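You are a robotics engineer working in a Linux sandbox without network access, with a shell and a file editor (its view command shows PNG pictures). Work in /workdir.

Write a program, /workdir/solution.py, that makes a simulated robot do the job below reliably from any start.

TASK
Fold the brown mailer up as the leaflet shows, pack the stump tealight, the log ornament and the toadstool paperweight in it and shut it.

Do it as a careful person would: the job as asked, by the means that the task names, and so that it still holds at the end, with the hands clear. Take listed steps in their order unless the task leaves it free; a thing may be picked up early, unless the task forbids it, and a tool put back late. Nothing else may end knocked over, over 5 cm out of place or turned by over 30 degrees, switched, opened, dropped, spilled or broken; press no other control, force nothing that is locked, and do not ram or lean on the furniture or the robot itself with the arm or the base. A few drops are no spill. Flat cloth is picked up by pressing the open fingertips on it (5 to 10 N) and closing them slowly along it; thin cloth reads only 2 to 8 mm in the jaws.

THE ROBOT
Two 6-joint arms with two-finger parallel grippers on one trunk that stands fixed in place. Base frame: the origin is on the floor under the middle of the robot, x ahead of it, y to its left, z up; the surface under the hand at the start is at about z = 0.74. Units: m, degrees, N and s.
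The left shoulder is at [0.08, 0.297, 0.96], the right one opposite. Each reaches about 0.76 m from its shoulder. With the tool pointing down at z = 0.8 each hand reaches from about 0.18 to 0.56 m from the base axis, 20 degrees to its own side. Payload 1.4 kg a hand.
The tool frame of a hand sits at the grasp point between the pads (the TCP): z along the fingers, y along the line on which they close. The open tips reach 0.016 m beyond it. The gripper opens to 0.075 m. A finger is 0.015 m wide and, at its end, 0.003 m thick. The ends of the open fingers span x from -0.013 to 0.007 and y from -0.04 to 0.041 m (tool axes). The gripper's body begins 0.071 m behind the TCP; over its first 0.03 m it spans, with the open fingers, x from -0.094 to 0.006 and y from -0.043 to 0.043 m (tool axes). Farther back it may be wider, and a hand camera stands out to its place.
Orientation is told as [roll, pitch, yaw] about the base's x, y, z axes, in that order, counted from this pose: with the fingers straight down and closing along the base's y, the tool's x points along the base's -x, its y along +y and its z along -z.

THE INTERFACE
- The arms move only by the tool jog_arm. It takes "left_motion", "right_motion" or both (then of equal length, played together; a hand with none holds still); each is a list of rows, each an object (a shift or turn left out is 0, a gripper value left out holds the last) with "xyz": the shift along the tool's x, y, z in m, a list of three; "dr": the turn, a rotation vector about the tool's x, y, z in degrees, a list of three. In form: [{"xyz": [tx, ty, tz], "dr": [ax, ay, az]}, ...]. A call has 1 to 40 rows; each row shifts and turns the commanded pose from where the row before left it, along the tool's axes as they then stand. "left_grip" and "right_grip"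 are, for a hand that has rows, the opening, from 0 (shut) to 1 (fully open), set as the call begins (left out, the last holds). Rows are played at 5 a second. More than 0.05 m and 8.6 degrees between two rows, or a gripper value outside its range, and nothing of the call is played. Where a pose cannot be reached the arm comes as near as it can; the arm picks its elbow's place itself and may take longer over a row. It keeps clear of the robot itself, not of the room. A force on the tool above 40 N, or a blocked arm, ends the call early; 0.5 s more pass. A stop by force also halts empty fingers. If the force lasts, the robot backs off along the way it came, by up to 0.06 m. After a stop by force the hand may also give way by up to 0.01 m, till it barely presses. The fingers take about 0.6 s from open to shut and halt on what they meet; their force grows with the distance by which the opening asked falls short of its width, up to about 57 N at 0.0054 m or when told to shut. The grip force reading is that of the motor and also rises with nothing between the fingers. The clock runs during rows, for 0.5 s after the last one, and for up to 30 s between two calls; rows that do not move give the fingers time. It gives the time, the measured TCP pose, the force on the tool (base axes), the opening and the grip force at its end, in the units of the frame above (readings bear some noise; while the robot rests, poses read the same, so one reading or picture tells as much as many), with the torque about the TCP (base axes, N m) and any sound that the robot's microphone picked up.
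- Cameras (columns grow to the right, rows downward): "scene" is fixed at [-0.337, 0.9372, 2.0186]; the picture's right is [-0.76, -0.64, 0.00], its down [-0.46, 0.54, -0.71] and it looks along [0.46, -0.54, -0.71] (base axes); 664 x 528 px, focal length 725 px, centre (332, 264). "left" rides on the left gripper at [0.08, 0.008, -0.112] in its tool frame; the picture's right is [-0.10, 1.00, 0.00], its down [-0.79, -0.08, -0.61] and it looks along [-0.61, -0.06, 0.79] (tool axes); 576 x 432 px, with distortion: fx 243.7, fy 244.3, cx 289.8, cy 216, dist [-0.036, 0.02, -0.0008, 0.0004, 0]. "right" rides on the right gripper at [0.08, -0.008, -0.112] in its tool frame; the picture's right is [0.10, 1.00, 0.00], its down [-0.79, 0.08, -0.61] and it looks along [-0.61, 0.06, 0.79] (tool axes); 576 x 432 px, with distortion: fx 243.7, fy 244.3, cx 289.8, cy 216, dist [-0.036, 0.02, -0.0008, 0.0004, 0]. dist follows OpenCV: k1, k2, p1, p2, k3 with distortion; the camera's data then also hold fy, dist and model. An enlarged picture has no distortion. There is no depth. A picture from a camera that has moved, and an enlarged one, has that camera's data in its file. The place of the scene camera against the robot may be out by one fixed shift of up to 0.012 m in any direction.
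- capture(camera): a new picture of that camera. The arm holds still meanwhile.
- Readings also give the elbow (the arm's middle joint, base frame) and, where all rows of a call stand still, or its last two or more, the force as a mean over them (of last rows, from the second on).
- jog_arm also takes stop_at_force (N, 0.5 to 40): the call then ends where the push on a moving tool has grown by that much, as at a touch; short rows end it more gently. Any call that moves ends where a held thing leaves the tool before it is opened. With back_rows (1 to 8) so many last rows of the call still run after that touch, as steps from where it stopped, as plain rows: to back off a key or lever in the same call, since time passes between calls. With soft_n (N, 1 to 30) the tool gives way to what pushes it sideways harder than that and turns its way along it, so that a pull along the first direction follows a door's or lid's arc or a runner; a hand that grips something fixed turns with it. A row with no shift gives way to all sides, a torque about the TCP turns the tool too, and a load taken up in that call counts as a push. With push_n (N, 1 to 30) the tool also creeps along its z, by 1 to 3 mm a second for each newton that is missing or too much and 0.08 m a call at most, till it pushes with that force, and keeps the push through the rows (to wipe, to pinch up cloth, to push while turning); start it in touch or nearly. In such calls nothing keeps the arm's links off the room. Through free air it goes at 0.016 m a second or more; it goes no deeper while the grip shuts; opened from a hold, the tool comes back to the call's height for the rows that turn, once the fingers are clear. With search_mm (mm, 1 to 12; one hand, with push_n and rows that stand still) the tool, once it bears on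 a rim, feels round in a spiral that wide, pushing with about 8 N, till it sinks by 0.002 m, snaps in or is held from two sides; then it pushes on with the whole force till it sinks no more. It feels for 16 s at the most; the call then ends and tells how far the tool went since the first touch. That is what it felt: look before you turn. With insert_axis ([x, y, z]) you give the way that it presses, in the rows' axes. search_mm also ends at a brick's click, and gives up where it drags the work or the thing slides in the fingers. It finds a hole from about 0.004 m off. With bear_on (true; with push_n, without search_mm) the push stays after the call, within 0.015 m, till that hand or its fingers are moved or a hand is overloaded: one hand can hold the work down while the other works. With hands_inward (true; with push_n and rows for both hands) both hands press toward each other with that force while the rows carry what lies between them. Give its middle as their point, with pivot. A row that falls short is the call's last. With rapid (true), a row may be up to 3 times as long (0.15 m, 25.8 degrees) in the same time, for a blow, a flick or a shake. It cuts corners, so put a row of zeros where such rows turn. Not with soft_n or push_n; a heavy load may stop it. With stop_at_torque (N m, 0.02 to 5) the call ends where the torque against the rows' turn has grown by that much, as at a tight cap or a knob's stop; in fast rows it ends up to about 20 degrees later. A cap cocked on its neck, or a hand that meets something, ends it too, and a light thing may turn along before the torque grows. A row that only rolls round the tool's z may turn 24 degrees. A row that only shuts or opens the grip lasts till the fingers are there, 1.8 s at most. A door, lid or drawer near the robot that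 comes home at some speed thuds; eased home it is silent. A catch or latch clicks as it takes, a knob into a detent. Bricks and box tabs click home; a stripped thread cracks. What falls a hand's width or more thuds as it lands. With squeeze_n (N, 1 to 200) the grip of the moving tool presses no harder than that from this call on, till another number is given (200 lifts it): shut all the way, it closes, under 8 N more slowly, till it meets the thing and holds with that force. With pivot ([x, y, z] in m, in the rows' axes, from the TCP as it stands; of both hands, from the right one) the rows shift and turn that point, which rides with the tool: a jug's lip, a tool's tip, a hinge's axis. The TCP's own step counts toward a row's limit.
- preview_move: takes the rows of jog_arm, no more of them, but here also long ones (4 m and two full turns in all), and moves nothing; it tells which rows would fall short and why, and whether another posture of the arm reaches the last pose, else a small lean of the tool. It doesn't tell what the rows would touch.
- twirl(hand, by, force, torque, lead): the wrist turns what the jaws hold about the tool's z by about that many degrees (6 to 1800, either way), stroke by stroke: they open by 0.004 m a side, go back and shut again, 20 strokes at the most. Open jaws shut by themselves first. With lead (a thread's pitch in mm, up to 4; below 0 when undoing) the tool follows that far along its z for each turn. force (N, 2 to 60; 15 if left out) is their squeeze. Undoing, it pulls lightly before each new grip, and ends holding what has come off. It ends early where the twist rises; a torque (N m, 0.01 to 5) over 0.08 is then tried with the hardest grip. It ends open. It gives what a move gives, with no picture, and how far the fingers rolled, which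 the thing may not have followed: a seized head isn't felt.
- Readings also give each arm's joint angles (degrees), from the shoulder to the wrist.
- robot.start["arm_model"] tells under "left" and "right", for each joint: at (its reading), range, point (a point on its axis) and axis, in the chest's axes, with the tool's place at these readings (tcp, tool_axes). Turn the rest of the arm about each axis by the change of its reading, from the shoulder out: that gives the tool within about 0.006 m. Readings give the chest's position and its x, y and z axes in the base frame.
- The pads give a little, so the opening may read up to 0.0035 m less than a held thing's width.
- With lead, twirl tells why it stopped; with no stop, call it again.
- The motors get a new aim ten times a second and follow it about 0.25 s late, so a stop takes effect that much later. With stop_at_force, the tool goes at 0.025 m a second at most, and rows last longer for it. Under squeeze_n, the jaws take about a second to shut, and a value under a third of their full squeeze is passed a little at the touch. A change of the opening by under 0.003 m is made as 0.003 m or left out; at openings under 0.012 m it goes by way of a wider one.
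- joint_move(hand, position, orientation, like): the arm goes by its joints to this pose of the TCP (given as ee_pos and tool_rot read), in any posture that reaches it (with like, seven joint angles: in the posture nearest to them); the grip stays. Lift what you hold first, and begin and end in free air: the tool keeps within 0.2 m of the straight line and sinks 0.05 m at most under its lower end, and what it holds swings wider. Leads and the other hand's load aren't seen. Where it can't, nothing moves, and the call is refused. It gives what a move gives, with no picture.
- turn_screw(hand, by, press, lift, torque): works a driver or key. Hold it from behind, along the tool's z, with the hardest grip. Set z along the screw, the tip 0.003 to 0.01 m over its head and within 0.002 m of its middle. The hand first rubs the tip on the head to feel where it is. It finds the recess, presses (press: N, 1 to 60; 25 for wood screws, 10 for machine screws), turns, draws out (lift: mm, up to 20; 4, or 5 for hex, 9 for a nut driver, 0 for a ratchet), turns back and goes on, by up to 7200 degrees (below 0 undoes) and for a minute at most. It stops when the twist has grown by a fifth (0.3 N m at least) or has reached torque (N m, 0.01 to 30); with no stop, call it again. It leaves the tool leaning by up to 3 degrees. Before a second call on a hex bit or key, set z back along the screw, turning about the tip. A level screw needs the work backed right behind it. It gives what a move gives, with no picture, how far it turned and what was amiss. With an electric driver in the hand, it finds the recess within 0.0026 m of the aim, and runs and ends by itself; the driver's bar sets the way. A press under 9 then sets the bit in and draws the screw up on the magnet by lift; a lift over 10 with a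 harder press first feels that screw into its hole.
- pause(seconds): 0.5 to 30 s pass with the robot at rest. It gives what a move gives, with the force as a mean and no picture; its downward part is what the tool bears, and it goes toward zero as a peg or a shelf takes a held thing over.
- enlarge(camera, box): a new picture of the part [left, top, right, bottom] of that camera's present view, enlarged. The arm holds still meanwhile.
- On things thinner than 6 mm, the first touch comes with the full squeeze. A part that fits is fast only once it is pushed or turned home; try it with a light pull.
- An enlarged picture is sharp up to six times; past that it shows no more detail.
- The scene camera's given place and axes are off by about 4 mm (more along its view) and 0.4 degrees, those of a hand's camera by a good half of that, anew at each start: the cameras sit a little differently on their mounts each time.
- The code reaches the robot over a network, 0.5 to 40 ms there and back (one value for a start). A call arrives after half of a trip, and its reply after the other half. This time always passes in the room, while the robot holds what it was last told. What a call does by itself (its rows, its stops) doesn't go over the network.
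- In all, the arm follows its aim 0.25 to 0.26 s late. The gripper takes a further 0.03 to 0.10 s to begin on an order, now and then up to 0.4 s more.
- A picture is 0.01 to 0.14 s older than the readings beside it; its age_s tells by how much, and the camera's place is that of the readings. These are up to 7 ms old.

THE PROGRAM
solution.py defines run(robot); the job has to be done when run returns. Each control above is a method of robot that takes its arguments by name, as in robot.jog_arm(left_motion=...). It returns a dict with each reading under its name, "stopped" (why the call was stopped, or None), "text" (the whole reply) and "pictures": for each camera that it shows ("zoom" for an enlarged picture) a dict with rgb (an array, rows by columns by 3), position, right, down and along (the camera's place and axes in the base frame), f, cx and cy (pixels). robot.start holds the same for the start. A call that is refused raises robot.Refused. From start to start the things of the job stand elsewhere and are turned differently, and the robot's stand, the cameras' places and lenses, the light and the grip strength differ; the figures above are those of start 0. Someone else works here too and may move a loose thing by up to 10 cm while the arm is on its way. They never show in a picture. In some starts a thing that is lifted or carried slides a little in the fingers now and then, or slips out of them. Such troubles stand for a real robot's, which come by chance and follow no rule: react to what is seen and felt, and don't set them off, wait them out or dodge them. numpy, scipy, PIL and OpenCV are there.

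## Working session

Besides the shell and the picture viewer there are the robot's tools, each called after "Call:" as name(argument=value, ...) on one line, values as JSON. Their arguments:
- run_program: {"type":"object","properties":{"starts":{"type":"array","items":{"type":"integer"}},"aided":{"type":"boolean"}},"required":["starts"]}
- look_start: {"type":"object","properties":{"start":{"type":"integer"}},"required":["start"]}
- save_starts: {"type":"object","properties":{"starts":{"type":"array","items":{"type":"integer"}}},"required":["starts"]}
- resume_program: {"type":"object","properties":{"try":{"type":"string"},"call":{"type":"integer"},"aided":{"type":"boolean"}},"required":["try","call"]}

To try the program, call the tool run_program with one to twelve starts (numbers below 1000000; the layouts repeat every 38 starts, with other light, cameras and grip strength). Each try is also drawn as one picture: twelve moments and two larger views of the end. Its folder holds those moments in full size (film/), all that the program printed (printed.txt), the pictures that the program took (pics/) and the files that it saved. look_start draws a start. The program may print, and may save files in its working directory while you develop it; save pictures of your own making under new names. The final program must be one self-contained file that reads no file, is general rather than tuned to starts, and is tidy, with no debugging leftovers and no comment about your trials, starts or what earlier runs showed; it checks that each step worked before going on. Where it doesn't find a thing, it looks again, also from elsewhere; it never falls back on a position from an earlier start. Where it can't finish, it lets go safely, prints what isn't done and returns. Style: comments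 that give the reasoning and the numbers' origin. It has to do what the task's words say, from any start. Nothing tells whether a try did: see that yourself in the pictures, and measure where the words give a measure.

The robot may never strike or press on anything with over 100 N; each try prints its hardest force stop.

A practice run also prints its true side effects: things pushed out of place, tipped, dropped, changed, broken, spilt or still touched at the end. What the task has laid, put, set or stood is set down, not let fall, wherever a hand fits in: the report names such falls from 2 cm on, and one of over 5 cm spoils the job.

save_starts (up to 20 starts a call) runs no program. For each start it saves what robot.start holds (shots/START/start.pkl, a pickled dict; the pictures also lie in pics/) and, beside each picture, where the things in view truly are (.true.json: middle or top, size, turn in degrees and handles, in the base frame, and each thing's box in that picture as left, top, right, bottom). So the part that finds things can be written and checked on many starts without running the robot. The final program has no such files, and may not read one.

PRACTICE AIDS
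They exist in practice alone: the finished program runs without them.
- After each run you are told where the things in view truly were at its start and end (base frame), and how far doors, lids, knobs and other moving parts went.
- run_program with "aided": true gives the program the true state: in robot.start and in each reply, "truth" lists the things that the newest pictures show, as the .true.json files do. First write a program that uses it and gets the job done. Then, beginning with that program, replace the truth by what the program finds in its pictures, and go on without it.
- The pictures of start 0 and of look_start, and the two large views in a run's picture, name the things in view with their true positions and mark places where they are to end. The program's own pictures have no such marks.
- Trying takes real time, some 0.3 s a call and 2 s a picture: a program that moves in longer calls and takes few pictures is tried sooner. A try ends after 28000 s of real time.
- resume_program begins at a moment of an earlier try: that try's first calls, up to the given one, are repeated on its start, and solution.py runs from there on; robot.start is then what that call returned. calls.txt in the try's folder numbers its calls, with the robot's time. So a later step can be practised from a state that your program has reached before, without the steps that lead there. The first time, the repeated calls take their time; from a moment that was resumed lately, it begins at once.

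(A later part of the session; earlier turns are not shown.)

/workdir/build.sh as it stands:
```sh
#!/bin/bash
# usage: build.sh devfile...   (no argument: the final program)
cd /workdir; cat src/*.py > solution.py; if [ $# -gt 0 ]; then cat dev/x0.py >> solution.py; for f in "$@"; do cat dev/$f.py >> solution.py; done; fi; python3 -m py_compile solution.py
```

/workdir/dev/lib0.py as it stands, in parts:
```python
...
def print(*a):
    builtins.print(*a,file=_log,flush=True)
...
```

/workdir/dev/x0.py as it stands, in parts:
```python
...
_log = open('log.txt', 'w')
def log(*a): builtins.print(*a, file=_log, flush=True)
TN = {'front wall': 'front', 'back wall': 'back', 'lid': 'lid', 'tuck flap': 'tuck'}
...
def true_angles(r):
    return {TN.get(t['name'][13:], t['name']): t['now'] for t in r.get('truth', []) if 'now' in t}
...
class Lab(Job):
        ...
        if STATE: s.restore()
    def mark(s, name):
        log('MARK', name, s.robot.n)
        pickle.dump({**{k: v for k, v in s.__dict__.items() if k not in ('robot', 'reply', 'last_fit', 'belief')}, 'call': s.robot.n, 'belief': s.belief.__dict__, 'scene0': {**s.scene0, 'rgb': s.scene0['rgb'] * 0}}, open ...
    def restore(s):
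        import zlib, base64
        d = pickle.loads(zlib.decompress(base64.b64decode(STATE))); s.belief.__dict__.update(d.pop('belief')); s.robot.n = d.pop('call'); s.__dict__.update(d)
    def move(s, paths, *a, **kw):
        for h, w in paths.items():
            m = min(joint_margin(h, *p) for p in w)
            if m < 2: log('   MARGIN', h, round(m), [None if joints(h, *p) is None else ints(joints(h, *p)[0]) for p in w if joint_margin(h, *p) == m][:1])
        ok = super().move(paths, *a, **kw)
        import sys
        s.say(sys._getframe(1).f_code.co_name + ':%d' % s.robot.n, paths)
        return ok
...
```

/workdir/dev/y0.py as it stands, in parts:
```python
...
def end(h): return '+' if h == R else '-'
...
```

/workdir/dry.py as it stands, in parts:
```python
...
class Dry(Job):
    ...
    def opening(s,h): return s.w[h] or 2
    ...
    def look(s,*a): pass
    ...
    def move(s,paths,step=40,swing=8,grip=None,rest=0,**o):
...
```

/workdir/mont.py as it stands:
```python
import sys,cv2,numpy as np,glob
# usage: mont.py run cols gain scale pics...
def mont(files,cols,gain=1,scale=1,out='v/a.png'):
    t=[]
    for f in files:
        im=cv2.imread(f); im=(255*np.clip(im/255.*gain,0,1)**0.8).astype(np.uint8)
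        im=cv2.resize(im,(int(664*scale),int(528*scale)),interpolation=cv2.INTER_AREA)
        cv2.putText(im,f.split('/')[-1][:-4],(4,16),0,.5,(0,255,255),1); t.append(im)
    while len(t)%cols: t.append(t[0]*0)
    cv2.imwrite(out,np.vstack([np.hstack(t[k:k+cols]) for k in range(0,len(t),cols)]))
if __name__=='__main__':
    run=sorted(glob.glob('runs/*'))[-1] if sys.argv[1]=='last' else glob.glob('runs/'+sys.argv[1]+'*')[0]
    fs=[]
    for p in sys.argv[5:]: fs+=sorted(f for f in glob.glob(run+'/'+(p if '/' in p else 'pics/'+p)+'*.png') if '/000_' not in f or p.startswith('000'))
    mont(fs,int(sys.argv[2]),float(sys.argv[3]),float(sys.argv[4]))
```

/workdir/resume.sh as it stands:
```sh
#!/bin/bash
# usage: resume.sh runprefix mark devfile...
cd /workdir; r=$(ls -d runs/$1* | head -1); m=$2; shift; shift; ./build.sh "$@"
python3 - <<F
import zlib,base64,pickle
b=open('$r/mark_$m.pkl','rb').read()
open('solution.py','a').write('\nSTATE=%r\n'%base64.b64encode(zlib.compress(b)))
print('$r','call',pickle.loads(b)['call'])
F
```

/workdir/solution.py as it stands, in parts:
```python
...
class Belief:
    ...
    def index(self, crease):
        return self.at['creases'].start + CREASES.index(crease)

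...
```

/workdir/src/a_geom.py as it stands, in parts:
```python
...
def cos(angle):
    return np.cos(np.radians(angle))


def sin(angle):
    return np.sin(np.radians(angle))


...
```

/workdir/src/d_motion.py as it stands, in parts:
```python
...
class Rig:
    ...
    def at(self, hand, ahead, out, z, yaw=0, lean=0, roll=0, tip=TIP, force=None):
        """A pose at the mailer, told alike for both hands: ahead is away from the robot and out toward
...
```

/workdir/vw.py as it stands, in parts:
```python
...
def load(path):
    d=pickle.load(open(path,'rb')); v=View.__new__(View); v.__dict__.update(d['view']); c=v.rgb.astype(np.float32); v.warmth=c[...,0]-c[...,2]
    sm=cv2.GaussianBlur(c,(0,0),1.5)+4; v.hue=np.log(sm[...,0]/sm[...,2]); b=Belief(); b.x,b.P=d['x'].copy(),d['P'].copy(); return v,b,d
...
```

Call:
resume_program(try="033_start22", call=126, aided=true)

```text
start 22: the program ran to its end; ended at 250 s after 29 calls; force stops 0; side effects: mailer right side is still touched; picture: runs/035_start22/film.png
truly, at the start (base frame, m): brown mailer middle [0.407, 0.004, 0.741], turned -101.0 degrees; stump tealight middle [0.324, 0.222, 0.75], turned 47.0 degrees; brown mailer inside top [0.411, 0.003, 0.743], turned -101.0 degrees; log ornament middle [0.447, 0.277, 0.75], turned -112.0 degrees; toadstool paperweight middle [0.598, -0.297, 0.75], turned -25.0 degrees; brown mailer left front ear middle [0.348, 0.131, 0.741], turned to -0.0 degrees (shut 90.0, open 0.0); brown mailer right front ear middle [0.304, -0.092, 0.741], turned to -0.0 degrees (shut 90.0, open 0.0); brown mailer front wall middle [0.325, 0.02, 0.741], turned to 0.0 degrees (shut 90.0, open 0.0); brown mailer left outer wall middle [0.43, 0.125, 0.741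], turned to -0.0 degrees (shut 90.0, open 0.0); brown mailer left wall top middle [0.437, 0.157, 0.741], turned to 0.0 degrees (shut 90.0, open 0.0); brown mailer left inner wall middle [0.443, 0.189, 0.741], turned to 0.0 degrees (shut 90.0, open 0.0); brown mailer right outer wall middle [0.383, -0.117, 0.741], turned to -0.0 degrees (shut 90.0, open 0.0); brown mailer right wall top middle [0.377, -0.149, 0.741], turned to 0.0 degrees (shut 90.0, open 0.0); brown mailer right inner wall middle [0.371, -0.181, 0.741], turned to 0.0 degrees (shut 90.0, open 0.0); brown mailer left back ear middle [0.509, 0.1, 0.741], turned to 0.0 degrees (shut 90.0, open 0.0); brown mailer right back ear middle [0.466, -0.123, 0.741], turned to 0.0 degrees (shut 90.0, open 0.0)
truly, at the end (base frame, m): brown mailer middle [0.404, 0.132, 0.742], turned -100.0 degrees; stump tealight middle [0.33, 0.395, 0.75], turned 48.0 degrees; log ornament middle [0.457, 0.38, 0.75], turned -93.0 degrees; toadstool paperweight middle [0.598, -0.297, 0.75], turned -25.0 degrees; brown mailer right back ear middle [0.424, 0.034, 0.773], turned to 80.0 degrees (shut 90.0, open 0.0); brown mailer right outer wall middle [0.384, 0.015, 0.757], turned to 30.7 degrees (shut 90.0, open 0.0); brown mailer right front ear middle [0.352, 0.047, 0.774], turned to 81.1 degrees (shut 90.0, open 0.0); brown mailer right wall top middle [0.379, -0.012, 0.774], turned to 3.2 degrees (shut 90.0, open 0.0); brown mailer right inner wall middle [0.375, -0.037, 0.794], turned to 6.5 degrees (shut 90.0, open 0.0); brown mailer back wall middle [0.463, 0.122, 0.771], turned to 79.6 degrees (shut 90.0, open 0.0); brown mailer right lid wing middle [0.459, 0.018, 0.852], turned to 1.0 degrees (shut 90.0, open 0.0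); brown mailer front wall middle [0.345, 0.143, 0.77], turned to 77.8 degrees (shut 90.0, open 0.0); brown mailer lid middle [0.477, 0.12, 0.851], turned to 0.2 degrees (shut 90.0, open 0.0); brown mailer tuck flap middle [0.491, 0.117, 0.928], turned to 0.4 degrees (shut 90.0, open 0.0); brown mailer left back ear middle [0.492, 0.23, 0.767], turned to -26.8 degrees (shut 90.0, open 0.0); brown mailer left outer wall middle [0.425, 0.254, 0.742], turned to -0.0 degrees (shut 90.0, open 0.0)
truly, parts that move: brown mailer left front ear turns from 90 (shut) to 0 (open) degrees: -0 at the start, -29 to -0 on the way, -28.8 at the end; brown mailer right front ear turns from 90 (shut) to 0 (open) degrees: -0 at the start, -29.4 to 171.6 on the way, 81.1 at the end; brown mailer front wall turns from 90 (shut) to 0 (open) degrees: 0 at the start, 0 to 83.6 on the way, 77.8 at the end; brown mailer left outer wall turns from 90 (shut) to 0 (open) degrees: -0 at the start, -0 to 0.3 on the way, -0 at the end; brown mailer left wall top turns from 90 (shut) to 0 (open) degrees: 0 at the start, 0 to 0.1 on the way, 0.1 at the end; brown mailer left inner wall turns from 90 (shut) to 0 (open) degrees: 0 at the start, 0 to 0 on the way, -0 at the end; brown mailer right outer wall turns from 90 (shut) to 0 (open) degrees: -0 at the start, -0 to 92.2 on the way, 30.7 at the end; brown mailer right wall top turns from 90 (shut) to 0 (open) degrees: 0 at the start, -0.3 to 16.3 on the way, 3.2 at the end
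```

```bash
cd /workdir && W=230 ./L 035 . | sed 's/fe-:-[0-9]* //; s/be-:-[0-9]* //'; python3 mont.py 035 2 1.3 1 '*' | tail -1
```

```text
== /workdir/runs/035_start22
   #128 jog_arm 11 right hand out of reach, approached as far as the arm can: row 11 (row 11: the arm would meet the other arm; short by 0.016 m and 0.0 degrees) | the right forearm leant on something, up to 22 N | stopped in row 
215s upright:128 R (-66,48,97)>(-66,48,97) F(0,-1,0) w0 | front:78 back:77 fe+:89 outer+:43 top+:3 inner+:7 (412,-4,-90,0)
   #129 jog_arm 5 right hand out of reach, approached as far as the arm can: row 2 (row 2: the arm would meet the other arm; short by 0.008 m and 1.0 degrees) | the left forearm leant on something, up to 6 N | stopped in row 2 (le
216s upright:129 R (-64,49,96)>(-64,49,96) F(0,1,0) w0 | front:78 back:77 fe+:89 outer+:43 top+:3 inner+:7 (412,-4,-90,0)
   #130 jog_arm 7 right hand out of reach, approached as far as the arm can: row 1 (row 1: the arm would meet the other arm; short by 0.007 m and 1.0 degrees) | the left forearm leant on something, up to 6 N | stopped in row 2 (le
216s upright:130 R (-63,49,96)>(-63,49,96) F(1,0,-1) w0 | front:78 back:77 fe+:89 outer+:43 top+:3 inner+:7 (412,-4,-90,0)
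221s upright:131 R (100,108,120)>(99,110,122) F(1,1,0) w0 | front:78 back:77 inner+:7 be+:87 fe+:89 top+:3 (410,6,-89,0)
222s upright:132 R (42,108,120)>(44,109,118) F(-3,-1,0) w0 | wing+:2 back:84 front:78 inner+:7 top+:3 be+:87 fe+:88 (392,19,-97,0)
224s upright:133 R (20,175,120)>(21,174,118) F(-2,0,1) w0 | back:84 front:78 inner+:7 be+:87 fe+:88 top+:3 (392,19,-97,0)
MARK upright 133
225s run:135 R (0,235,110)>(-2,236,110) F(2,1,0) w0 | back:84 front:78 be+:87 fe+:88 inner+:7 outer+:42 (392,19,-97,0)
226s roll_side:136 R (0,196,49)>(1,200,51) F(0,0,-1) w58 | back:84 front:78 inner+:7 top+:3 be+:87 fe+:88 outer+:42 (392,19,-97,0)
228s roll_side:137 R (0,172,60)>(-1,173,59) F(-1,0,1) w58 | back:84 inner+:7 front:78 top+:3 outer+:42 be+:87 fe+:88 (392,19,-97,0)
229s roll_side:138 R (-1,126,81)>(-1,129,78) F(-3,-1,2) w58 | inner+:7 back:83 front:78 top+:3 outer+:58 be+:87 fe+:88 (392,35,-98,0)
231s roll_side:139 R (-5,82,73)>(-6,85,71) F(-1,0,1) w58 | inner+:7 top+:4 back:82 be+:87 front:78 fe+:88 outer+:65 (393,66,-99,0)
232s roll_side:140 R (-8,79,65)>(-9,82,62) F(1,-1,1) w58 | inner+:7 top+:4 be+:87 back:81 fe+:88 outer+:58 front:78 (394,80,-99,0)
232s roll_side:141 R (-9,79,58)>(-9,81,57) F(0,0,0) w58 | inner+:7 be+:87 top+:4 outer+:60 back:81 fe+:88 front:78 (395,85,-100,0)
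234s roll_side:142 R (-11,83,48)>(-10,85,50) F(2,-2,-1) w58 | be+:87 outer+:62 inner+:9 fe+:88 top+:5 back:81 front:78 (396,91,-100,0)
234s roll_side:143 R (-11,89,38)>(-6,90,43) F(2,-1,0) w58 | be+:87 outer+:62 fe+:88 top+:5 inner+:8 back:80 front:78 (399,103,-101,0)
235s roll_side:144 R (-10,100,26)>(-8,99,29) F(0,0,-2) w58 | be+:87 outer+:48 fe+:87 top+:4 inner+:8 back:80 front:78 (402,123,-100,0)
236s roll_side:145 R (-9,108,19)>(-9,109,21) F(1,0,-1) w58 | be+:86 outer+:42 fe+:86 top+:4 inner+:7 back:80 front:78 (402,125,-100,0)
MARK tent+ 145
   #146 jog_arm 3 right hand out of reach, approached as far as the arm can: row 1 (row 1: the arm would meet the other arm; short by 0.003 m and 2.0 degrees)
237s run:146 R (-7,111,19)>(-7,111,19) F(1,-2,-2) w40 | be+:81 outer+:34 fe+:82 top+:3 inner+:7 back:80 front:78 (403,131,-100,0)
      grasp 0.1 39.9 {'back ear+': 81.0, 'outer+': 33.7, 'front ear+': 81.8, 'top+': 3.4, 'inner+': 6.8, 'back': 79.9, 'wing+': 1.0, 'front': 77.8}
242s run:147 | be+:81 outer+:34 fe+:82 top+:3 inner+:7 back:80 front:78 (403,131,-100,0)
      grasp 33.5 0.0 {'back ear+': 81.0, 'outer+': 33.7, 'front ear+': 81.7, 'top+': 3.4, 'inner+': 6.8, 'back': 79.9, 'wing+': 1.0, 'front': 77.8}
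   #150 jog_arm 4 right hand out of reach, approached as far as the arm can: row 2 (row 2: the arm would meet the other arm; short by 0.005 m and 1.0 degrees)
243s run:150 R (-7,101,17)>(-7,101,17) F(1,0,0) w0 | be+:81 outer+:34 fe+:82 top+:3 inner+:7 back:80 front:78 (403,131,-100,0)
      grasp 33.5 0.0 {'back ear+': 81.0, 'outer+': 33.7, 'front ear+': 81.7, 'top+': 3.4, 'inner+': 6.8, 'back': 79.9, 'wing+': 1.0, 'front': 77.8}
245s run:151 R (-30,108,-9)>(-19,105,3) F(2,-2,-6) w0 | be+:81 outer+:32 fe+:82 top+:4 inner+:8 back:80 front:78 (403,131,-100,0)
      grasp 33.3 0.0 {'back ear+': 80.6, 'outer+': 32.2, 'front ear+': 81.6, 'top+': 4.2, 'inner+': 7.8, 'back': 79.6, 'wing+': 1.0, 'front': 77.8}
   #152 jog_arm 6 right hand out of reach, approached as far as the arm can: row 4 (row 4: the arm would meet the other arm; short by 0.007 m and 1.0 degrees)
247s run:152 R (-18,106,3)>(-18,106,3) F(1,-2,-1) w0 | be+:80 outer+:32 fe+:82 top+:4 inner+:8 back:80 front:78 (403,131,-100,0)
      grasp 33.4 0.0 {'back ear+': 80.5, 'outer+': 32.1, 'front ear+': 81.6, 'top+': 4.2, 'inner+': 7.7, 'back': 79.6, 'wing+': 1.0, 'front': 77.8}
248s run:153 | be+:80 outer+:29 fe+:81 top+:6 inner+:9 back:80 front:78 (404,133,-100,0)
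      grasp 0.1 39.5 {'back ear+': 80.0, 'outer+': 29.4, 'front ear+': 81.1, 'top+': 5.6, 'inner+': 9.1, 'back': 79.6, 'wing+': 1.0, 'front': 77.8}
250s run:154 R (-30,200,120)>(-31,196,117) F(-2,0,2) w40 | be+:80 outer+:31 fe+:81 top+:3 inner+:6 back:80 front:78 (404,132,-100,0)
      grasp 0.0 39.9 {'back ear+': 80.0, 'outer+': 30.7, 'front ear+': 81.1, 'top+': 3.2, 'inner+': 6.5, 'back': 79.6, 'wing+': 1.0, 'front': 77.8}
```

```bash
cd /workdir && cat dry.py t1.py; sed -n 1,60p col.py; W=200 ./L 031 . | head -32
```

```text
"""Dry run: an exact robot; reports joint margins and clearances of every move. usage: from dry import *; s=dry(x,y,yaw,angles)"""
import sys,glob,builtins
exec(open('/workdir/col.py').read().split("if __name__")[0])
for f in sorted(glob.glob('/workdir/src/*.py'))[1:]: exec(open(f).read())
exec(open('/workdir/dev/x0.py').read().replace("_log = open('log.txt', 'w')","_log = sys.stdout"))
def panel_pieces(b):
    out={}
    for n,(R,t,_) in b.panels(b.x).items():
        o=PANELS[n][3]; out[n]=(np.c_[o,np.zeros(len(o))]@R.T+t,1.5)
    return out
class Dry(Job):
    quiet=False; worst=None; skip=()
    def __init__(s,x,y,yaw,angles={}):
        s.belief=b=Belief(); b.x[:]=0; b.x[b.at['mailer']]=x,y,yaw; s.set(angles)
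        s.goal={h:(np.array([300,400*SIDE[h],950.]),attitude(0)) for h in HANDS}; s.w={h:0 for h in HANDS}; s.t=0; s.n=0; s.trim={h:np.zeros(3) for h in HANDS}
        s.reply={'time':0,'stopped':None,'text':''}; s.robot=s
    def set(s,angles):
        for k,v in angles.items(): s.belief.x[s.belief.index(k)]=v
    def pose(s,h): return s.goal[h]
    def opening(s,h): return s.w[h] or 2
    def force(s,h): return np.zeros(3)
    def look(s,*a): pass
    shot=mark=say=observe=scene_box=look
    def pause(s,**k): pass
    def move(s,paths,step=40,swing=8,grip=None,rest=0,**o):
        s.w.update(grip or {}); rep={}; s.t+=.7+.2*rest
        def note(k,v,what):
            if k not in rep or v<rep[k][0]: rep[k]=(v,what)
        P=panel_pieces(s.belief); P={k:v for k,v in P.items() if not k.startswith(s.skip or '#')}
        for k in range(max([len(p) for p in paths.values()],default=0)):
            legs={h:(s.goal[h],paths[h][k] if k<len(paths.get(h,())) else s.goal[h]) for h in HANDS}
            s.t+=.2*max(1,np.ceil(max(max(np.linalg.norm(b[0]-a[0])/step,np.linalg.norm(turn_vector(a[1].T@b[1]))/swing) for a,b in legs.values())-.01))
            n=int(max(max(np.linalg.norm(b[0]-a[0])/25,np.linalg.norm(turn_vector(a[1].T@b[1]))/10) for a,b in legs.values()))+1
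            for i in range(n):
                A={}
                for h,(a,b) in legs.items():
                    p,R=blend(a,b,(i+1)/n); J=joints(h,p,R); tag='%s%d'%(h[0],k)
                    if J is None: note('joint',-99,tag); continue
                    A[h]=arm_pieces(h,p,R,s.w[h])
                    if h not in paths: continue
                    m=np.minimum(J[0]-JOINT_RANGE[:,0],JOINT_RANGE[:,1]-J[0]); note('joint',m.min(),tag+' J%d'%(m.argmin()+1))
                    d,pa,pb=nearest(A[h],P,skip=('tip+','tip-')); note('card',d,'%s %s/%s'%(tag,pa,pb))
                    for nm,(v,r) in A[h].items():
                        if nm in('upper','fore'): continue
                        if not nm.startswith('tip'): note('table',v[:,2].min()-r-TABLE,tag+' '+nm)
                        near=v[abs(v[:,1])<330]
                        if len(near): note('x',near[:,0].min()-r,tag+' '+nm)
                if len(A)==2:
                    d,pa,pb=nearest(A['left'],A['right']); note('arms',d,'%d %s/%s'%(k,pa,pb))
            for h in HANDS: s.goal[h]=legs[h][1]
        lim=dict(joint=8,card=8,table=22,x=205,arms=45); f=sys._getframe(1)
        bad=['%s %.0f (%s)'%(k,v,w) for k,(v,w) in rep.items() if v<lim[k]]
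        if bad and not s.quiet: builtins.print('%s:%d'%(f.f_code.co_name,f.f_lineno),'; '.join(bad))
        s.rep=rep
        return True
# commands under load lie beyond the true pose; the dry run checks the true poses
pressing=lambda hand,pose,point,force: pose
exec(open('dry.py').read()); exec(open('dev/y0.py').read())
s=Dry(371,30,-180,{'back':13,'front':21})
s.goal[L]=s.at(L,-28,122,38,0,0,62); s.goal[R]=s.at(R,-28,97,90,90,30)
back_wall(s); front_wall(s); quarter(s,np.array([420,0,-90.])); survey(s); ears(s,R); side(s,R); print(s.t)
import pickle,re,itertools
for f in('a_geom',): exec(open(f'/workdir/src/{f}.py').read())
np.set_printoptions(precision=1,suppress=True,linewidth=200)
from scipy.optimize import nnls
def cdist(A,B):
    "distance between convex hulls (0 if they meet), Gilbert/Wolfe with nnls"
    v=A.mean(0)-B.mean(0); S=[]
    for _ in range(25):
        w=A[np.argmin(A@v)]-B[np.argmax(B@v)]
        if S and v@v-v@w<1e-3*np.linalg.norm(v)+1e-6: break
        S.append(w); M=np.array(S); l=nnls(np.r_[M.T,np.full((1,len(S)),1e4)],np.r_[0,0,0,1e4])[0]; v=l@M/l.sum(); S=[s for s,k in zip(S,l) if k>0]
        if v@v<1e-4: return 0.
    return np.linalg.norm(v)
def cyl(cx,cy,r,z0,z1): return np.array([[cx+r*np.cos(a),cy+r*np.sin(a),z] for a in np.arange(12)*np.pi/6 for z in(z0,z1)])
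def hand_pieces(hand,w):
    F=fingers(w); y=8*SIDE[hand]
    c=np.array([80,y,-112.]); al=np.array([-.61,-.06*y/8,.79]); r=np.array([-.1*y/8,1,0]); d=np.cross(al,r)
    return {'plate':(F[0],0),'tip+':(F[1],0),'root+':(F[2],0),'tip-':(F[3],0),'root-':(F[4],0),'motor':(cyl(-44,0,30,-135,-90),0),'nub':(block(-96,-73,-15,15,-115,-90),0),
      'cam':(np.array([c+al*a+r*b+d*e for a in(0,-24) for b in(-12,12) for e in(-12,12)]),0),'stick':(np.array([c-al*12,[-15,0,-135.]]),5)}
def arm_pieces(hand,p,R,w):
    P={k:(v@R.T+p,r) for k,(v,r) in hand_pieces(hand,w).items()}
    q,pt,ax=joints(hand,p,R)
    P['j6']=(np.array([p+R@[-44,0,-140],p+R@[-44,0,-170]]),30)
    P['j5']=(np.array([pt[4]-ax[4]*5,pt[4]-ax[4]*45]),30)
    P['j4']=(np.array([pt[3]-ax[3]*10,pt[3]+ax[3]*10]),30)
    P['l4']=(np.array([pt[3],pt[4]-ax[4]*40]),28)
    P['fore']=(np.array([pt[3],pt[2]+60*np.cross(unit(pt[3]-pt[2]),ax[2])]),25)
    P['upper']=(pt[1:3],32)
    return P
def nearest(A,B,skip=()):
    best=(1e9,None,None); L=[]
    for a,(pa,ra) in A.items():
        ca=pa.mean(0); sa=np.linalg.norm(pa-ca,axis=1).max()+ra
        for b,(pb,rb) in B.items():
            if a in skip or b in skip or (a,b) in skip: continue
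            cb=pb.mean(0); L.append((np.linalg.norm(ca-cb)-sa-np.linalg.norm(pb-cb,axis=1).max()-rb,a,b))
    for lo,a,b in sorted(L):
        if lo>best[0]: break
        d=cdist(A[a][0],B[b][0])-A[a][1]-B[b][1]
        if d<best[0]: best=(d,a,b)
    return best
if __name__=='__main__':
    D=pickle.load(open('runs/013_start25/probe.pkl','rb')); G={}; free=[]
    for d in D:
        m=re.search(r'row (\d+): ([^;)]*)',d['text']); 
        def at(k): return nearest(*[arm_pieces(h,d['p'][h]-d['d']*SIDE[h]*3.6*k,d['R'][h],d['w']) for h in HANDS])
        if not m: free.append(round(at(39)[0])); continue
        k=int(m[1])
        if k==1 or 'other arm' not in m[2]: G.setdefault(m[2]+str(k==1),[]).append(round(at(0)[0])); continue
        x,a,b=at(k-1.5); G.setdefault('/'.join(sorted([a.strip('+-'),b.strip('+-')]))+(' open' if d['w']>9 else ''),[]).append(round(x))
    for k,v in sorted(G.items()): print(k,sorted(v))
    print('free',sorted(free))
== /workdir/runs/031_start22
101s hold:75 L (0,32,18)>(-1,33,20) F(0,0,0) w0 | front:21 back:13 (369,28,-176,2)
105s hold:76 L (-31,73,-68)>(-1,35,3) F(2,-2,-20) w0 | front:21 back:13 (369,28,-176,0)
109s back_wall:77 R (0,250,12)>(1,253,9) F(-1,0,-1) w0 | front:21 back:13 (369,28,-176,0)
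114s back_wall:78 R (-1,46,52)>(3,50,59) F(2,-3,-3) w0 | front:21 back:98 (369,28,-176,0)
116s back_wall:79 R (-4,27,34)>(3,24,48) F(3,-2,-3) w0 | front:21 back:126 (369,28,-176,0)
117s back_wall:80 R (-7,16,22)>(2,17,39) F(1,-5,-5) w0 | back:137 front:21 be-:-4 be+:-4 (369,28,-176,0)
118s back_wall:81 R (-12,17,4)>(2,13,34) F(2,-5,-11) w0 | back:143 front:21 be-:-16 be+:-16 (369,28,-176,0)
119s back_wall:82 R (-19,24,-18)>(2,11,29) F(1,-6,-14) w0 | back:148 front:21 lid:-2 be-:-31 be+:-31 (369,28,-176,0)
120s back_wall:83 R (-25,34,-35)>(2,9,24) F(2,-6,-16) w0 | back:154 front:21 lid:-12 be-:-54 be+:-54 (369,28,-176,0)
124s back_wall:85 R (0,140,60)>(0,138,56) F(0,0,0) w0 | front:21 back:83 be-:-28 be+:-28 (369,28,-176,0)
126s back_wall:86 L (-30,150,60)>(-29,151,60) F(-2,1,0) w0 | back:83 front:21 be-:-28 be+:-28 (368,28,-176,0)
MARK back 86
130s front_wall:87 R (30,20,18)>(32,18,21) F(1,1,-1) w0 | back:83 be-:-28 front:21 be+:-28 (368,28,-176,0)
134s front_wall:88 R (-30,59,-63)>(27,19,1) F(1,-1,-23) w0 | back:83 be-:-28 front:21 be+:-28 (368,28,-176,0)
136s front_wall:89 L (-30,99,7)>(-28,100,10) F(0,-1,0) w0 | front:21 back:83 be-:-28 be+:-28 (368,28,-176,0)
140s front_wall:90 L (-32,25,41)>(-32,31,42) F(-1,-5,0) w0 | front:119 back:83 be-:-28 be+:-28 (368,28,-176,0)
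140s front_wall:91 L (-35,18,25)>(-32,21,33) F(0,-3,-3) w0 | front:136 back:83 fe+:-3 fe-:-3 be-:-28 be+:-28 (368,28,-176,0)
141s front_wall:92 L (-39,19,9)>(-32,19,30) F(1,-7,-9) w0 | front:141 back:83 fe+:-11 fe-:-11 be-:-28 be+:-28 (368,28,-176,0)
142s front_wall:93 L (-44,24,-11)>(-32,17,26) F(2,-7,-14) w0 | front:146 back:83 fe+:-26 fe-:-26 be-:-28 be+:-28 (368,28,-176,0)
144s front_wall:94 L (-49,32,-27)>(-31,15,22) F(1,-8,-20) w0 | front:152 back:83 fe+:-46 fe-:-46 be-:-28 be+:-28 (368,28,-176,0)
150s front_wall:96 L (0,300,170)>(1,299,167) F(2,1,1) w0 | back:83 front:84 be-:-28 fe-:-29 be+:-28 fe+:-29 (368,28,-176,0)
152s front_wall:97 R (30,-20,80)>(29,-19,77) F(3,-3,1) w0 | front:84 back:83 fe-:-29 be-:-28 fe+:-29 (368,28,-176,0)
MARK front 97
153s quarter:98 R (30,-62,80)>(32,-61,83) F(5,-4,1) w40 | front:84 fe-:-29 back:83 fe+:-29 be-:-28 (368,28,-176,0)
154s quarter:99 R (30,-54,30)>(29,-52,24) F(-2,2,0) w40 | front:84 fe-:-29 back:83 fe+:-29 be-:-28 be+:-28 (368,28,-176,0)
157s quarter:100 | front:88 fe-:-29 back:81 fe+:-29 be-:-28 be+:-28 (369,30,-176,1)
157s pinched R (30,-54,30)>(31,-52,28) F(0,0,0) w2 | front:88 fe-:-29 back:81 fe+:-29 be-:-28 be+:-28 (369,30,-176,1)
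161s quarter:101 R (-16,3,30)>(-13,4,33) F(2,-2,-1) w2 | front:86 fe-:-29 back:80 fe+:-29 be-:-28 be+:-26 (411,-4,-90,4)
162s quarter:102 | front:84 fe-:-29 back:80 fe+:-29 be-:-27 be+:-26 (411,-4,-90,0)
163s quarter:103 R (-54,-30,100)>(-52,-30,99) F(1,-1,2) w30 | front:84 fe-:-29 back:80 fe+:-29 be-:-27 (411,-4,-90,0)
165s survey:104 L (-40,200,150)>(-41,201,151) F(1,-1,1) w0 R (-40,200,150)>(-35,199,149) F(-2,2,-1) w30 | fe+:-29 fe-:-29 be+:-26 be-:-27 (411,-4,-90,0)
```

```bash
cd /workdir && cat > dev/y1.py <<'E'
def clamp(s, h, load=18):
    P = lambda z, f=0, a=-54: s.at(h, a, 45, z, 90, 35, 0, force=(0, 0, -f))
    s.move({h: [P(90, 0, -60)]}, grip={h: 40}); s.move({h: [P(27, 0, -60)]}, step=25); s.move({h: [P(27)]})
    s.move({}, grip={h: 0}, rest=5, squeeze_n=45)
    s.move({h: [P(27, load)]}, step=12, swing=3)
def upright(s, h):
    P = lambda a, out: s.at(h, a, out, 120, 0, 20, 45)
    s.move({h: [P(20, 175), P(100, 165), P(100, 108)]}, grip={h: 0})
    s.move({h: [P(42, 108)]}, step=15)
    s.move({h: [P(85, 108), P(85, 165), P(20, 175)]}, step=25)
def roll_side(s, h, o0=46, t0=20):
    s.lane = 0; K = np.array([0, -29, 17.5])
    def K_at(o, t, roll, f=0, gap=3, lean=30, r=40):
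        d = lambda a: np.array([cos(a), sin(a)]); psi = o + t
        out, z = (93.3, 1.5) + 59 * d(o) + 6.7 * d(o + .6 * t) + r * d(psi) - gap * d(psi + 90)
        return s.at(h, 0, out, z, 0, lean, roll, K, (0, *(f * d(psi + 90))))
    s.move({h: [K_at(o0, t0, 58, 0, 30, 15)]}, grip={h: 58}, rest=2)
    for o, t, roll, f in ((o0, t0, 58, 0), (70, t0 + 8, 52, 1), (92, 40, 45, 2), (92, 55, 35, 2.5), (92, 70, 25, 2.5), (92, 90, 10, 3), (92, 110, 0, 3), (92, 130, 0, 3), (92, 145, 0, 3)):
        s.move({h: [K_at(o, t, roll, f, lean=min(30, o / 2.5))]}, step=12)
    s.mark('tent' + end(h))
def run(robot):
    s = robot if isinstance(robot, Job) else Lab(robot); b = s.belief; h = R
    def tell():
        if s is not robot: log('      grasp', s.reply['right_grasp_force'], s.opening(R), {k: round(v, 1) for k, v in true_angles(s.reply).items() if k.endswith('+') or k in ('front', 'back')})
    s.move({L: [s.at(L, -8, 40, 12, 0, 30, 12)]}, step=15); s.move({L: [s.at(L, -20, 42, 90, 0, 30, 12), s.at(L, -40, 45, 95, 60, 35, 5)]})
    clamp(s, L)
    upright(s, h); s.mark('upright')
    s.move({h: [s.at(h, 0, 235, 110, 0, 15, 55)]})
    roll_side(s, h)
    P = lambda z, f=0: s.at(h, 0, 95, z, 0, 30, -10, force=(0, 0, -f))
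    s.move({h: [P(22, 2)]}, grip={h: 40}, rest=2); tell()
    s.move({}, grip={h: 0}, rest=10, squeeze_n=20); tell(); s.look(L); s.look(R)
    for f in (5, 10):
        s.move({h: [P(20, f)]}, step=5); tell()
    s.move({h: [P(20, 0)]}, step=8); tell()
    s.move({}, grip={h: 40}, rest=3); tell()
    s.move({h: [s.at(h, -20, 95, 90, 0, 30), s.at(h, -30, 200, 120, 0, 20, 20)]}); tell(); s.look(L)
E
cat > t1.py <<'E'
exec(open('dry.py').read()); exec(open('dev/y0.py').read()); exec(open('dev/y1.py').read())
s=Dry(421,0,-90,{'back':80,'front':80,'front ear+':88,'back ear+':88,'front ear-':-28,'back ear-':-28,'outer+':43})
s.goal[L]=s.at(L,-8,40,6,0,30,12); s.goal[R]=s.at(R,0,215,60,0,15,55); s.skip=('outer+','inner+','top+')
run(s); print(s.t)
E
python3 t1.py
```

```text
roll_side:19 arms 40 (0 root+/root+)
run:34 card 6 (r0 root-/front ear+)
run:34 card 6 (r0 root-/front ear+)
run:35 card 6 (r0 root-/front ear+)
39.2
```

```bash
cd /workdir && ./resume.sh 033_start22 raised+ y0 y1
```

```text
runs/033_start22 call 126
```

Call:
resume_program(try="033_start22", call=126, aided=true)

```text
start 22: the program ran to its end; ended at 253 s after 31 calls; force stops 0; side effects: mailer front is still touched; picture: runs/036_start22/film.png
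truly, at the start (base frame, m): brown mailer middle [0.407, 0.004, 0.741], turned -101.0 degrees; stump tealight middle [0.324, 0.222, 0.75], turned 47.0 degrees; brown mailer inside top [0.411, 0.003, 0.743], turned -101.0 degrees; log ornament middle [0.447, 0.277, 0.75], turned -112.0 degrees; toadstool paperweight middle [0.598, -0.297, 0.75], turned -25.0 degrees; brown mailer left front ear middle [0.348, 0.131, 0.741], turned to -0.0 degrees (shut 90.0, open 0.0); brown mailer right front ear middle [0.304, -0.092, 0.741], turned to -0.0 degrees (shut 90.0, open 0.0); brown mailer front wall middle [0.325, 0.02, 0.741], turned to 0.0 degrees (shut 90.0, open 0.0); brown mailer left outer wall middle [0.43, 0.125, 0.741], turned to -0.0 degrees (shut 90.0, open 0.0); brown mailer left wall top middle [0.437, 0.157, 0.741], turned to 0.0 degrees (shut 90.0, open 0.0); brown mailer left inner wall middle [0.443, 0.189, 0.741], turned to 0.0 degrees (shut 90.0, open 0.0); brown mailer right outer wall middle [0.383, -0.117, 0.741], turned to -0.0 degrees (shut 90.0, open 0.0); brown mailer right wall top middle [0.377, -0.149, 0.741], turned to 0.0 degrees (shut 90.0, open 0.0); brown mailer right inner wall middle [0.371, -0.181, 0.741], turned to 0.0 degrees (shut 90.0, open 0.0); brown mailer left back ear middle [0.509, 0.1, 0.741], turned to 0.0 degrees (shut 90.0, open 0.0); brown mailer right back ear middle [0.466, -0.123, 0.741], turned to 0.0 degrees (shut 90.0, open 0.0)
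truly, at the end (base frame, m): brown mailer middle [0.413, -0.004, 0.742], turned -90.0 degrees; stump tealight middle [0.33, 0.395, 0.75], turned 48.0 degrees; brown mailer inside top [0.417, -0.004, 0.743], turned -90.0 degrees; toadstool paperweight middle [0.598, -0.297, 0.75], turned -25.0 degrees; brown mailer front wall middle [0.359, -0.003, 0.771], turned to 89.6 degrees (shut 90.0, open 0.0); brown mailer left front ear middle [0.348, 0.107, 0.769], turned to -28.8 degrees (shut 90.0, open 0.0); brown mailer left outer wall middle [0.414, 0.119, 0.742], turned to 0.3 degrees (shut 90.0, open 0.0); brown mailer left wall top middle [0.414, 0.152, 0.742], turned to 0.1 degrees (shut 90.0, open 0.0); brown mailer back wall middle [0.47, -0.004, 0.771], turned to 84.7 degrees (shut 90.0, open 0.0); brown mailer left back ear middle [0.481, 0.107, 0.769], turned to -26.0 degrees (shut 90.0, open 0.0); brown mailer right wall top middle [0.413, -0.094, 0.802], turned to 69.4 degrees (shut 90.0, open 0.0); brown mailer right lid wing middle [0.475, -0.108, 0.853], turned to 1.5 degrees (shut 90.0, open 0.0); brown mailer left lid wing middle [0.477, 0.1, 0.853], turned to 0.1 degrees (shut 90.0, open 0.0); brown mailer lid middle [0.476, -0.004, 0.853], turned to 1.2 degrees (shut 90.0, open 0.0); brown mailer left inner wall middle [0.414, 0.184, 0.742], turned to -0.0 degrees (shut 90.0, open 0.0); brown mailer right inner wall middle [0.413, -0.09, 0.774], turned to 109.1 degrees (shut 90.0, open 0.0)
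truly, parts that move: brown mailer left front ear turns from 90 (shut) to 0 (open) degrees: -0 at the start, -28.9 to -0 on the way, -28.8 at the end; brown mailer right front ear turns from 90 (shut) to 0 (open) degrees: -0 at the start, -0 to 93.2 on the way, 89.5 at the end; brown mailer front wall turns from 90 (shut) to 0 (open) degrees: 0 at the start, 0 to 90.9 on the way, 89.6 at the end; brown mailer left outer wall turns from 90 (shut) to 0 (open) degrees: -0 at the start, -0 to 0.3 on the way, 0.3 at the end; brown mailer left wall top turns from 90 (shut) to 0 (open) degrees: 0 at the start, 0 to 0.1 on the way, 0.1 at the end; brown mailer left inner wall turns from 90 (shut) to 0 (open) degrees: 0 at the start, 0 to 0 on the way, -0 at the end; brown mailer right outer wall turns from 90 (shut) to 0 (open) degrees: -0 at the start, -0 to 90.6 on the way, 89.9 at the end; brown mailer right wall top turns from 90 (shut) to 0 (open) degrees: 0 at the start, 0 to 93.2 on the way, 69.4 at the end
```

```bash
cd /workdir && W=230 ./L 036 . | sed 's/fe-:-[0-9]* //; s/be-:-[0-9]* //'; python3 mont.py 036 3 1.3 0.8 '*' | tail -1
```

```text
== /workdir/runs/036_start22
215s run:128 L (-40,45,95)>(-41,47,93) F(1,-1,0) w0 | inner+:7 top+:3 front:78 outer+:43 back:77 fe+:89 be+:87 (411,-4,-90,0)
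217s clamp:129 L (-60,45,90)>(-59,47,91) F(-1,0,1) w40 | inner+:7 top+:3 front:78 outer+:43 fe+:89 be+:87 back:77 (411,-4,-90,0)
218s clamp:130 L (-60,45,27)>(-58,45,30) F(0,0,-1) w40 | front:78 inner+:7 top+:3 outer+:43 back:77 fe+:89 be+:87 (411,-4,-90,0)
219s clamp:131 L (-54,45,27)>(-53,46,27) F(3,-1,0) w40 | front:78 inner+:7 top+:3 outer+:43 back:77 fe+:89 be+:87 (411,-4,-90,0)
221s clamp:132 | front:89 inner+:7 top+:3 outer+:43 back:77 fe+:89 be+:87 (413,-4,-91,0)
223s clamp:133 L (-100,89,-21)>(-52,49,26) F(-1,-1,-19) w2 | front:90 inner+:7 top+:3 outer+:43 back:77 fe+:89 be+:87 (413,-4,-91,0)
225s upright:134 R (100,108,120)>(102,108,129) F(-2,0,0) w0 | front:90 be+:87 inner+:7 back:77 top+:3 fe+:89 (413,-4,-91,0)
227s upright:135 R (42,108,120)>(51,109,126) F(-4,-1,0) w0 | wing+:11 front:91 inner+:7 top+:3 be+:88 back:93 outer+:43 lid:3 fe+:89 (413,-4,-91,1)
229s upright:136 R (20,175,120)>(22,175,120) F(-3,0,1) w0 | front:90 inner+:7 top+:3 back:84 outer+:43 be+:87 fe+:89 (413,-4,-91,0)
MARK upright 136
230s run:137 R (0,235,110)>(2,235,112) F(3,2,-1) w0 | front:90 inner+:7 back:84 top+:3 fe+:89 (413,-4,-91,0)
231s roll_side:138 R (0,196,49)>(7,198,53) F(0,0,-1) w58 | inner+:7 front:90 top+:3 outer+:43 back:84 be+:87 fe+:89 (413,-4,-91,0)
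232s roll_side:139 R (0,172,60)>(4,173,61) F(-1,-1,0) w58 | inner+:7 front:90 top+:3 outer+:50 fe+:89 be+:87 back:84 (413,-4,-91,0)
234s roll_side:140 R (-1,126,81)>(2,128,82) F(-1,-1,0) w58 | inner+:7 top+:4 front:90 outer+:78 fe+:89 be+:87 back:84 (413,-4,-91,0)
235s roll_side:141 R (-5,82,73)>(0,89,72) F(-2,-2,1) w58 | top+:27 inner+:20 outer+:90 front:90 fe+:90 be+:90 back:84 (413,-4,-91,0)
236s roll_side:142 R (-8,79,65)>(0,84,68) F(0,-2,-1) w58 | top+:43 inner+:19 outer+:90 fe+:90 front:90 be+:90 back:84 (413,-4,-91,0)
237s roll_side:143 R (-9,79,58)>(0,82,64) F(3,-2,-2) w58 | top+:57 inner+:19 outer+:90 fe+:90 front:90 be+:90 back:84 (413,-4,-91,0)
238s roll_side:144 R (-11,83,48)>(0,82,59) F(1,-2,-1) w58 | top+:76 inner+:19 outer+:90 fe+:90 front:90 be+:90 back:84 (413,-4,-91,0)
239s roll_side:145 R (-11,89,38)>(1,84,52) F(0,-1,-3) w58 | top+:90 inner+:23 outer+:90 fe+:90 front:90 be+:90 back:84 (413,-4,-91,0)
240s roll_side:146 R (-10,100,26)>(4,87,40) F(0,2,-2) w58 | top+:91 inner+:37 outer+:90 fe+:90 be+:90 front:90 back:84 (413,-4,-91,0)
241s roll_side:147 R (-9,108,19)>(4,94,32) F(1,1,-2) w58 | top+:92 outer+:90 inner+:52 fe+:90 be+:90 front:90 back:84 (413,-4,-91,0)
MARK tent+ 147
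242s run:148 R (-6,98,16)>(6,87,26) F(0,1,-1) w40 | inner+:60 outer+:89 top+:93 fe+:89 be+:90 front:90 back:85 (413,-4,-91,0)
      grasp 0.8 39.9 {'inner+': 60.2, 'outer+': 88.7, 'top+': 93.2, 'front ear+': 89.4, 'back ear+': 89.6, 'front': 89.7, 'wing+': 1.5, 'back': 84.6}
246s run:149 | inner+:100 outer+:91 top+:71 fe+:93 be+:92 front:90 back:85 (413,-4,-90,0)
      grasp 15.2 17.5 {'inner+': 100.2, 'outer+': 90.6, 'top+': 71.4, 'front ear+': 93.2, 'back ear+': 92.2, 'front': 89.6, 'wing+': 1.5, 'back': 84.7}
247s run:152 R (-15,101,5)>(6,92,27) F(0,-3,-5) w12 | inner+:111 outer+:90 top+:69 fe+:90 be+:90 front:90 back:85 (413,-4,-90,0)
      grasp 20.7 12.3 {'inner+': 110.6, 'outer+': 90.4, 'top+': 69.4, 'front ear+': 90.0, 'back ear+': 90.0, 'front': 89.6, 'wing+': 1.5, 'back': 84.8}
248s run:153 R (-30,108,-9)>(5,92,25) F(0,-2,-13) w12 | inner+:110 outer+:90 top+:70 fe+:90 be+:90 front:90 back:85 (413,-4,-90,0)
      grasp 20.0 12.3 {'inner+': 110.5, 'outer+': 90.4, 'top+': 69.5, 'front ear+': 90.0, 'back ear+': 90.0, 'front': 89.6, 'wing+': 1.5, 'back': 84.8}
250s run:154 R (0,95,20)>(6,92,27) F(2,-3,-2) w12 | inner+:110 outer+:90 top+:70 fe+:90 be+:90 front:90 back:85 (413,-4,-90,0)
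      grasp 19.4 12.3 {'inner+': 110.4, 'outer+': 90.4, 'top+': 69.6, 'front ear+': 90.0, 'back ear+': 90.0, 'front': 89.6, 'wing+': 1.5, 'back': 84.8}
252s run:155 | inner+:109 outer+:90 top+:69 fe+:90 be+:90 front:90 back:85 (413,-4,-90,0)
      grasp 0.0 40.300000000000004 {'inner+': 109.2, 'outer+': 89.9, 'top+': 69.4, 'front ear+': 89.5, 'back ear+': 89.5, 'front': 89.6, 'wing+': 1.5, 'back': 84.7}
253s run:156 R (-30,200,120)>(-28,198,121) F(2,0,1) w40 | front:90 back:85 top+:69 fe+:90 inner+:109 (413,-4,-90,0)
      grasp 0.0 40.300000000000004 {'front': 89.6, 'back': 84.7, 'top+': 69.4, 'wing+': 1.5, 'front ear+': 89.5, 'inner+': 109.1}
```

View /workdir/v/a.png

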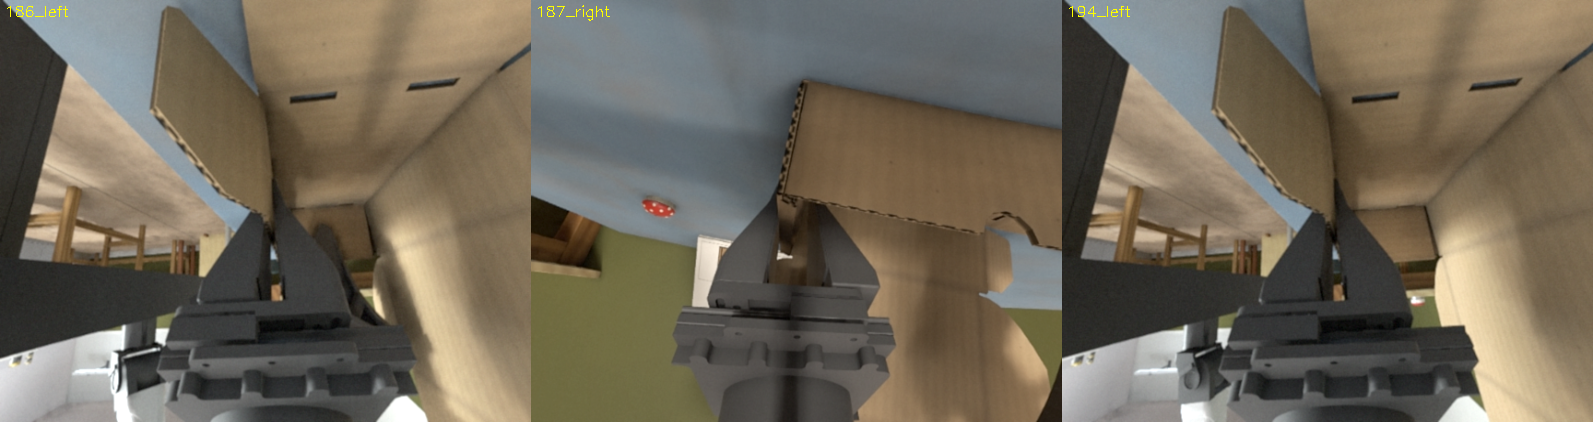

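```bash
cd /workdir && tail -14 runs/036_start22/calls.txt | cut -c1-200; ls runs/036_start22 runs/036_start22/pics | tail -25
```

```text
144 238.2 s jog_arm
145 239.1 s jog_arm
146 240.1 s jog_arm
147 240.8 s jog_arm
148 242.0 s jog_arm
149 245.5 s jog_arm
150 245.6 s capture
151 245.6 s capture
152 246.9 s jog_arm
153 248.4 s jog_arm
154 250.2 s jog_arm
155 251.6 s jog_arm
156 253.1 s jog_arm
157 253.2 s capture
runs/036_start22:
calls.txt
film
film.png
log.txt
mark_tent+.pkl
mark_upright.pkl
pics
printed.txt
solution.py

runs/036_start22/pics:
186_left.json
186_left.png
187_right.json
187_right.png
194_left.json
194_left.png
```

```bash
cd /workdir && python3 - <<'E'
import re
p='dev/x0.py'; t=open(p).read()
a=t.index("    def mark(s, name):"); b=t.index("    def restore(s):")
t=t[:a]+'''    def state(s):
        return pickle.dumps({**{k: v for k, v in s.__dict__.items() if k not in ('robot', 'reply', 'last_fit', 'belief')}, 'call': s.robot.n, 'belief': s.belief.__dict__, 'scene0': {**s.scene0, 'rgb': np.broadcast_to(np.uint8(0), s.scene0['rgb'].shape).shape}})
    def mark(s, name):
        log('MARK', name, s.robot.n); open('mark_%s.pkl' % name, 'wb').write(s.state())
'''+t[b:]
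t=t.replace("s.robot.n = d.pop('call'); s.__dict__.update(d)","s.robot.n = d.pop('call'); s.__dict__.update(d)\n        if isinstance(s.scene0['rgb'], tuple): s.scene0['rgb'] = np.zeros(s.scene0['rgb'], np.uint8)")
t=t.replace("        ok = super().move(paths, *a, **kw)\n","        pickle.dump((s.robot.n, s.state()), _states); _states.flush()\n        ok = super().move(paths, *a, **kw)\n")
t=t.replace("def log(*a):","_states = open('states.pkl', 'wb') if _log.name == 'log.txt' else None\ndef log(*a):")
open(p,'w').write(t)
E
cat > resume.sh <<'E'
#!/bin/bash
# usage: resume.sh runprefix mark|callnumber devfile...
cd /workdir; r=$(ls -d runs/$1* | head -1); m=$2; shift; shift; ./build.sh "$@"
python3 - <<F
import zlib,base64,pickle
if '$m'.isdigit():
    f=open('$r/states.pkl','rb'); b=None
    while True:
        try: n,x=pickle.load(f)
        except EOFError: break
        if n==int('$m'): b=x
else: b=open('$r/mark_$m.pkl','rb').read()
open('solution.py','a').write('\nSTATE=%r\n'%base64.b64encode(zlib.compress(b)))
print('$r','call',pickle.loads(b)['call'])
F
E
python3 - <<'E'
t=open('/workdir/dev/y1.py').read()
t=t[:t.index("def run(")]+'''def run(robot):
    s = robot if isinstance(robot, Job) else Lab(robot); b = s.belief; h = R
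    def tell():
        if s is not robot: log('      grasp', s.reply['right_grasp_force'], s.opening(R), {k: round(v, 1) for k, v in true_angles(s.reply).items() if k.endswith('+') or k in ('front', 'back')})
    P = lambda z, f=0, roll=-10: s.at(h, 0, 95, z, 0, 30, roll, force=(0, 0, -f))
    s.move({h: [P(22, 2)]}, grip={h: 40}, rest=2); tell()
    s.move({}, grip={h: 0}, rest=10, squeeze_n=20); tell()
    s.move({h: [P(20, 4)]}, step=5); tell()
    s.move({h: [P(20, 0)]}, step=8); tell()
    s.move({}, grip={h: 40}, rest=3); tell()
    s.move({h: [s.at(h, 0, 93, 85, 0, 20)]}); s.move({h: [s.at(h, 0, 88, 75, 0, 20)]}, grip={h: 0}, rest=3); s.look(L)
    for f in (0, 5, 10, 15, 20):
        s.move({h: [s.at(h, 0, 88, 64, 0, 20, force=(0, 0, -f))]}, step=6); tell()
    s.move({h: [s.at(h, 0, 88, 70, 0, 20), s.at(h, 0, 95, 100, 0, 20), s.at(h, -30, 200, 120, 0, 20, 20)]}); tell(); s.look(L); s.mark('side+')
    log(s.reply.keys())
'''
open('/workdir/dev/y1.py','w').write(t)
E
./resume.sh 036_start22 tent+ y0 y1
```

```text
runs/036_start22 call 147
```

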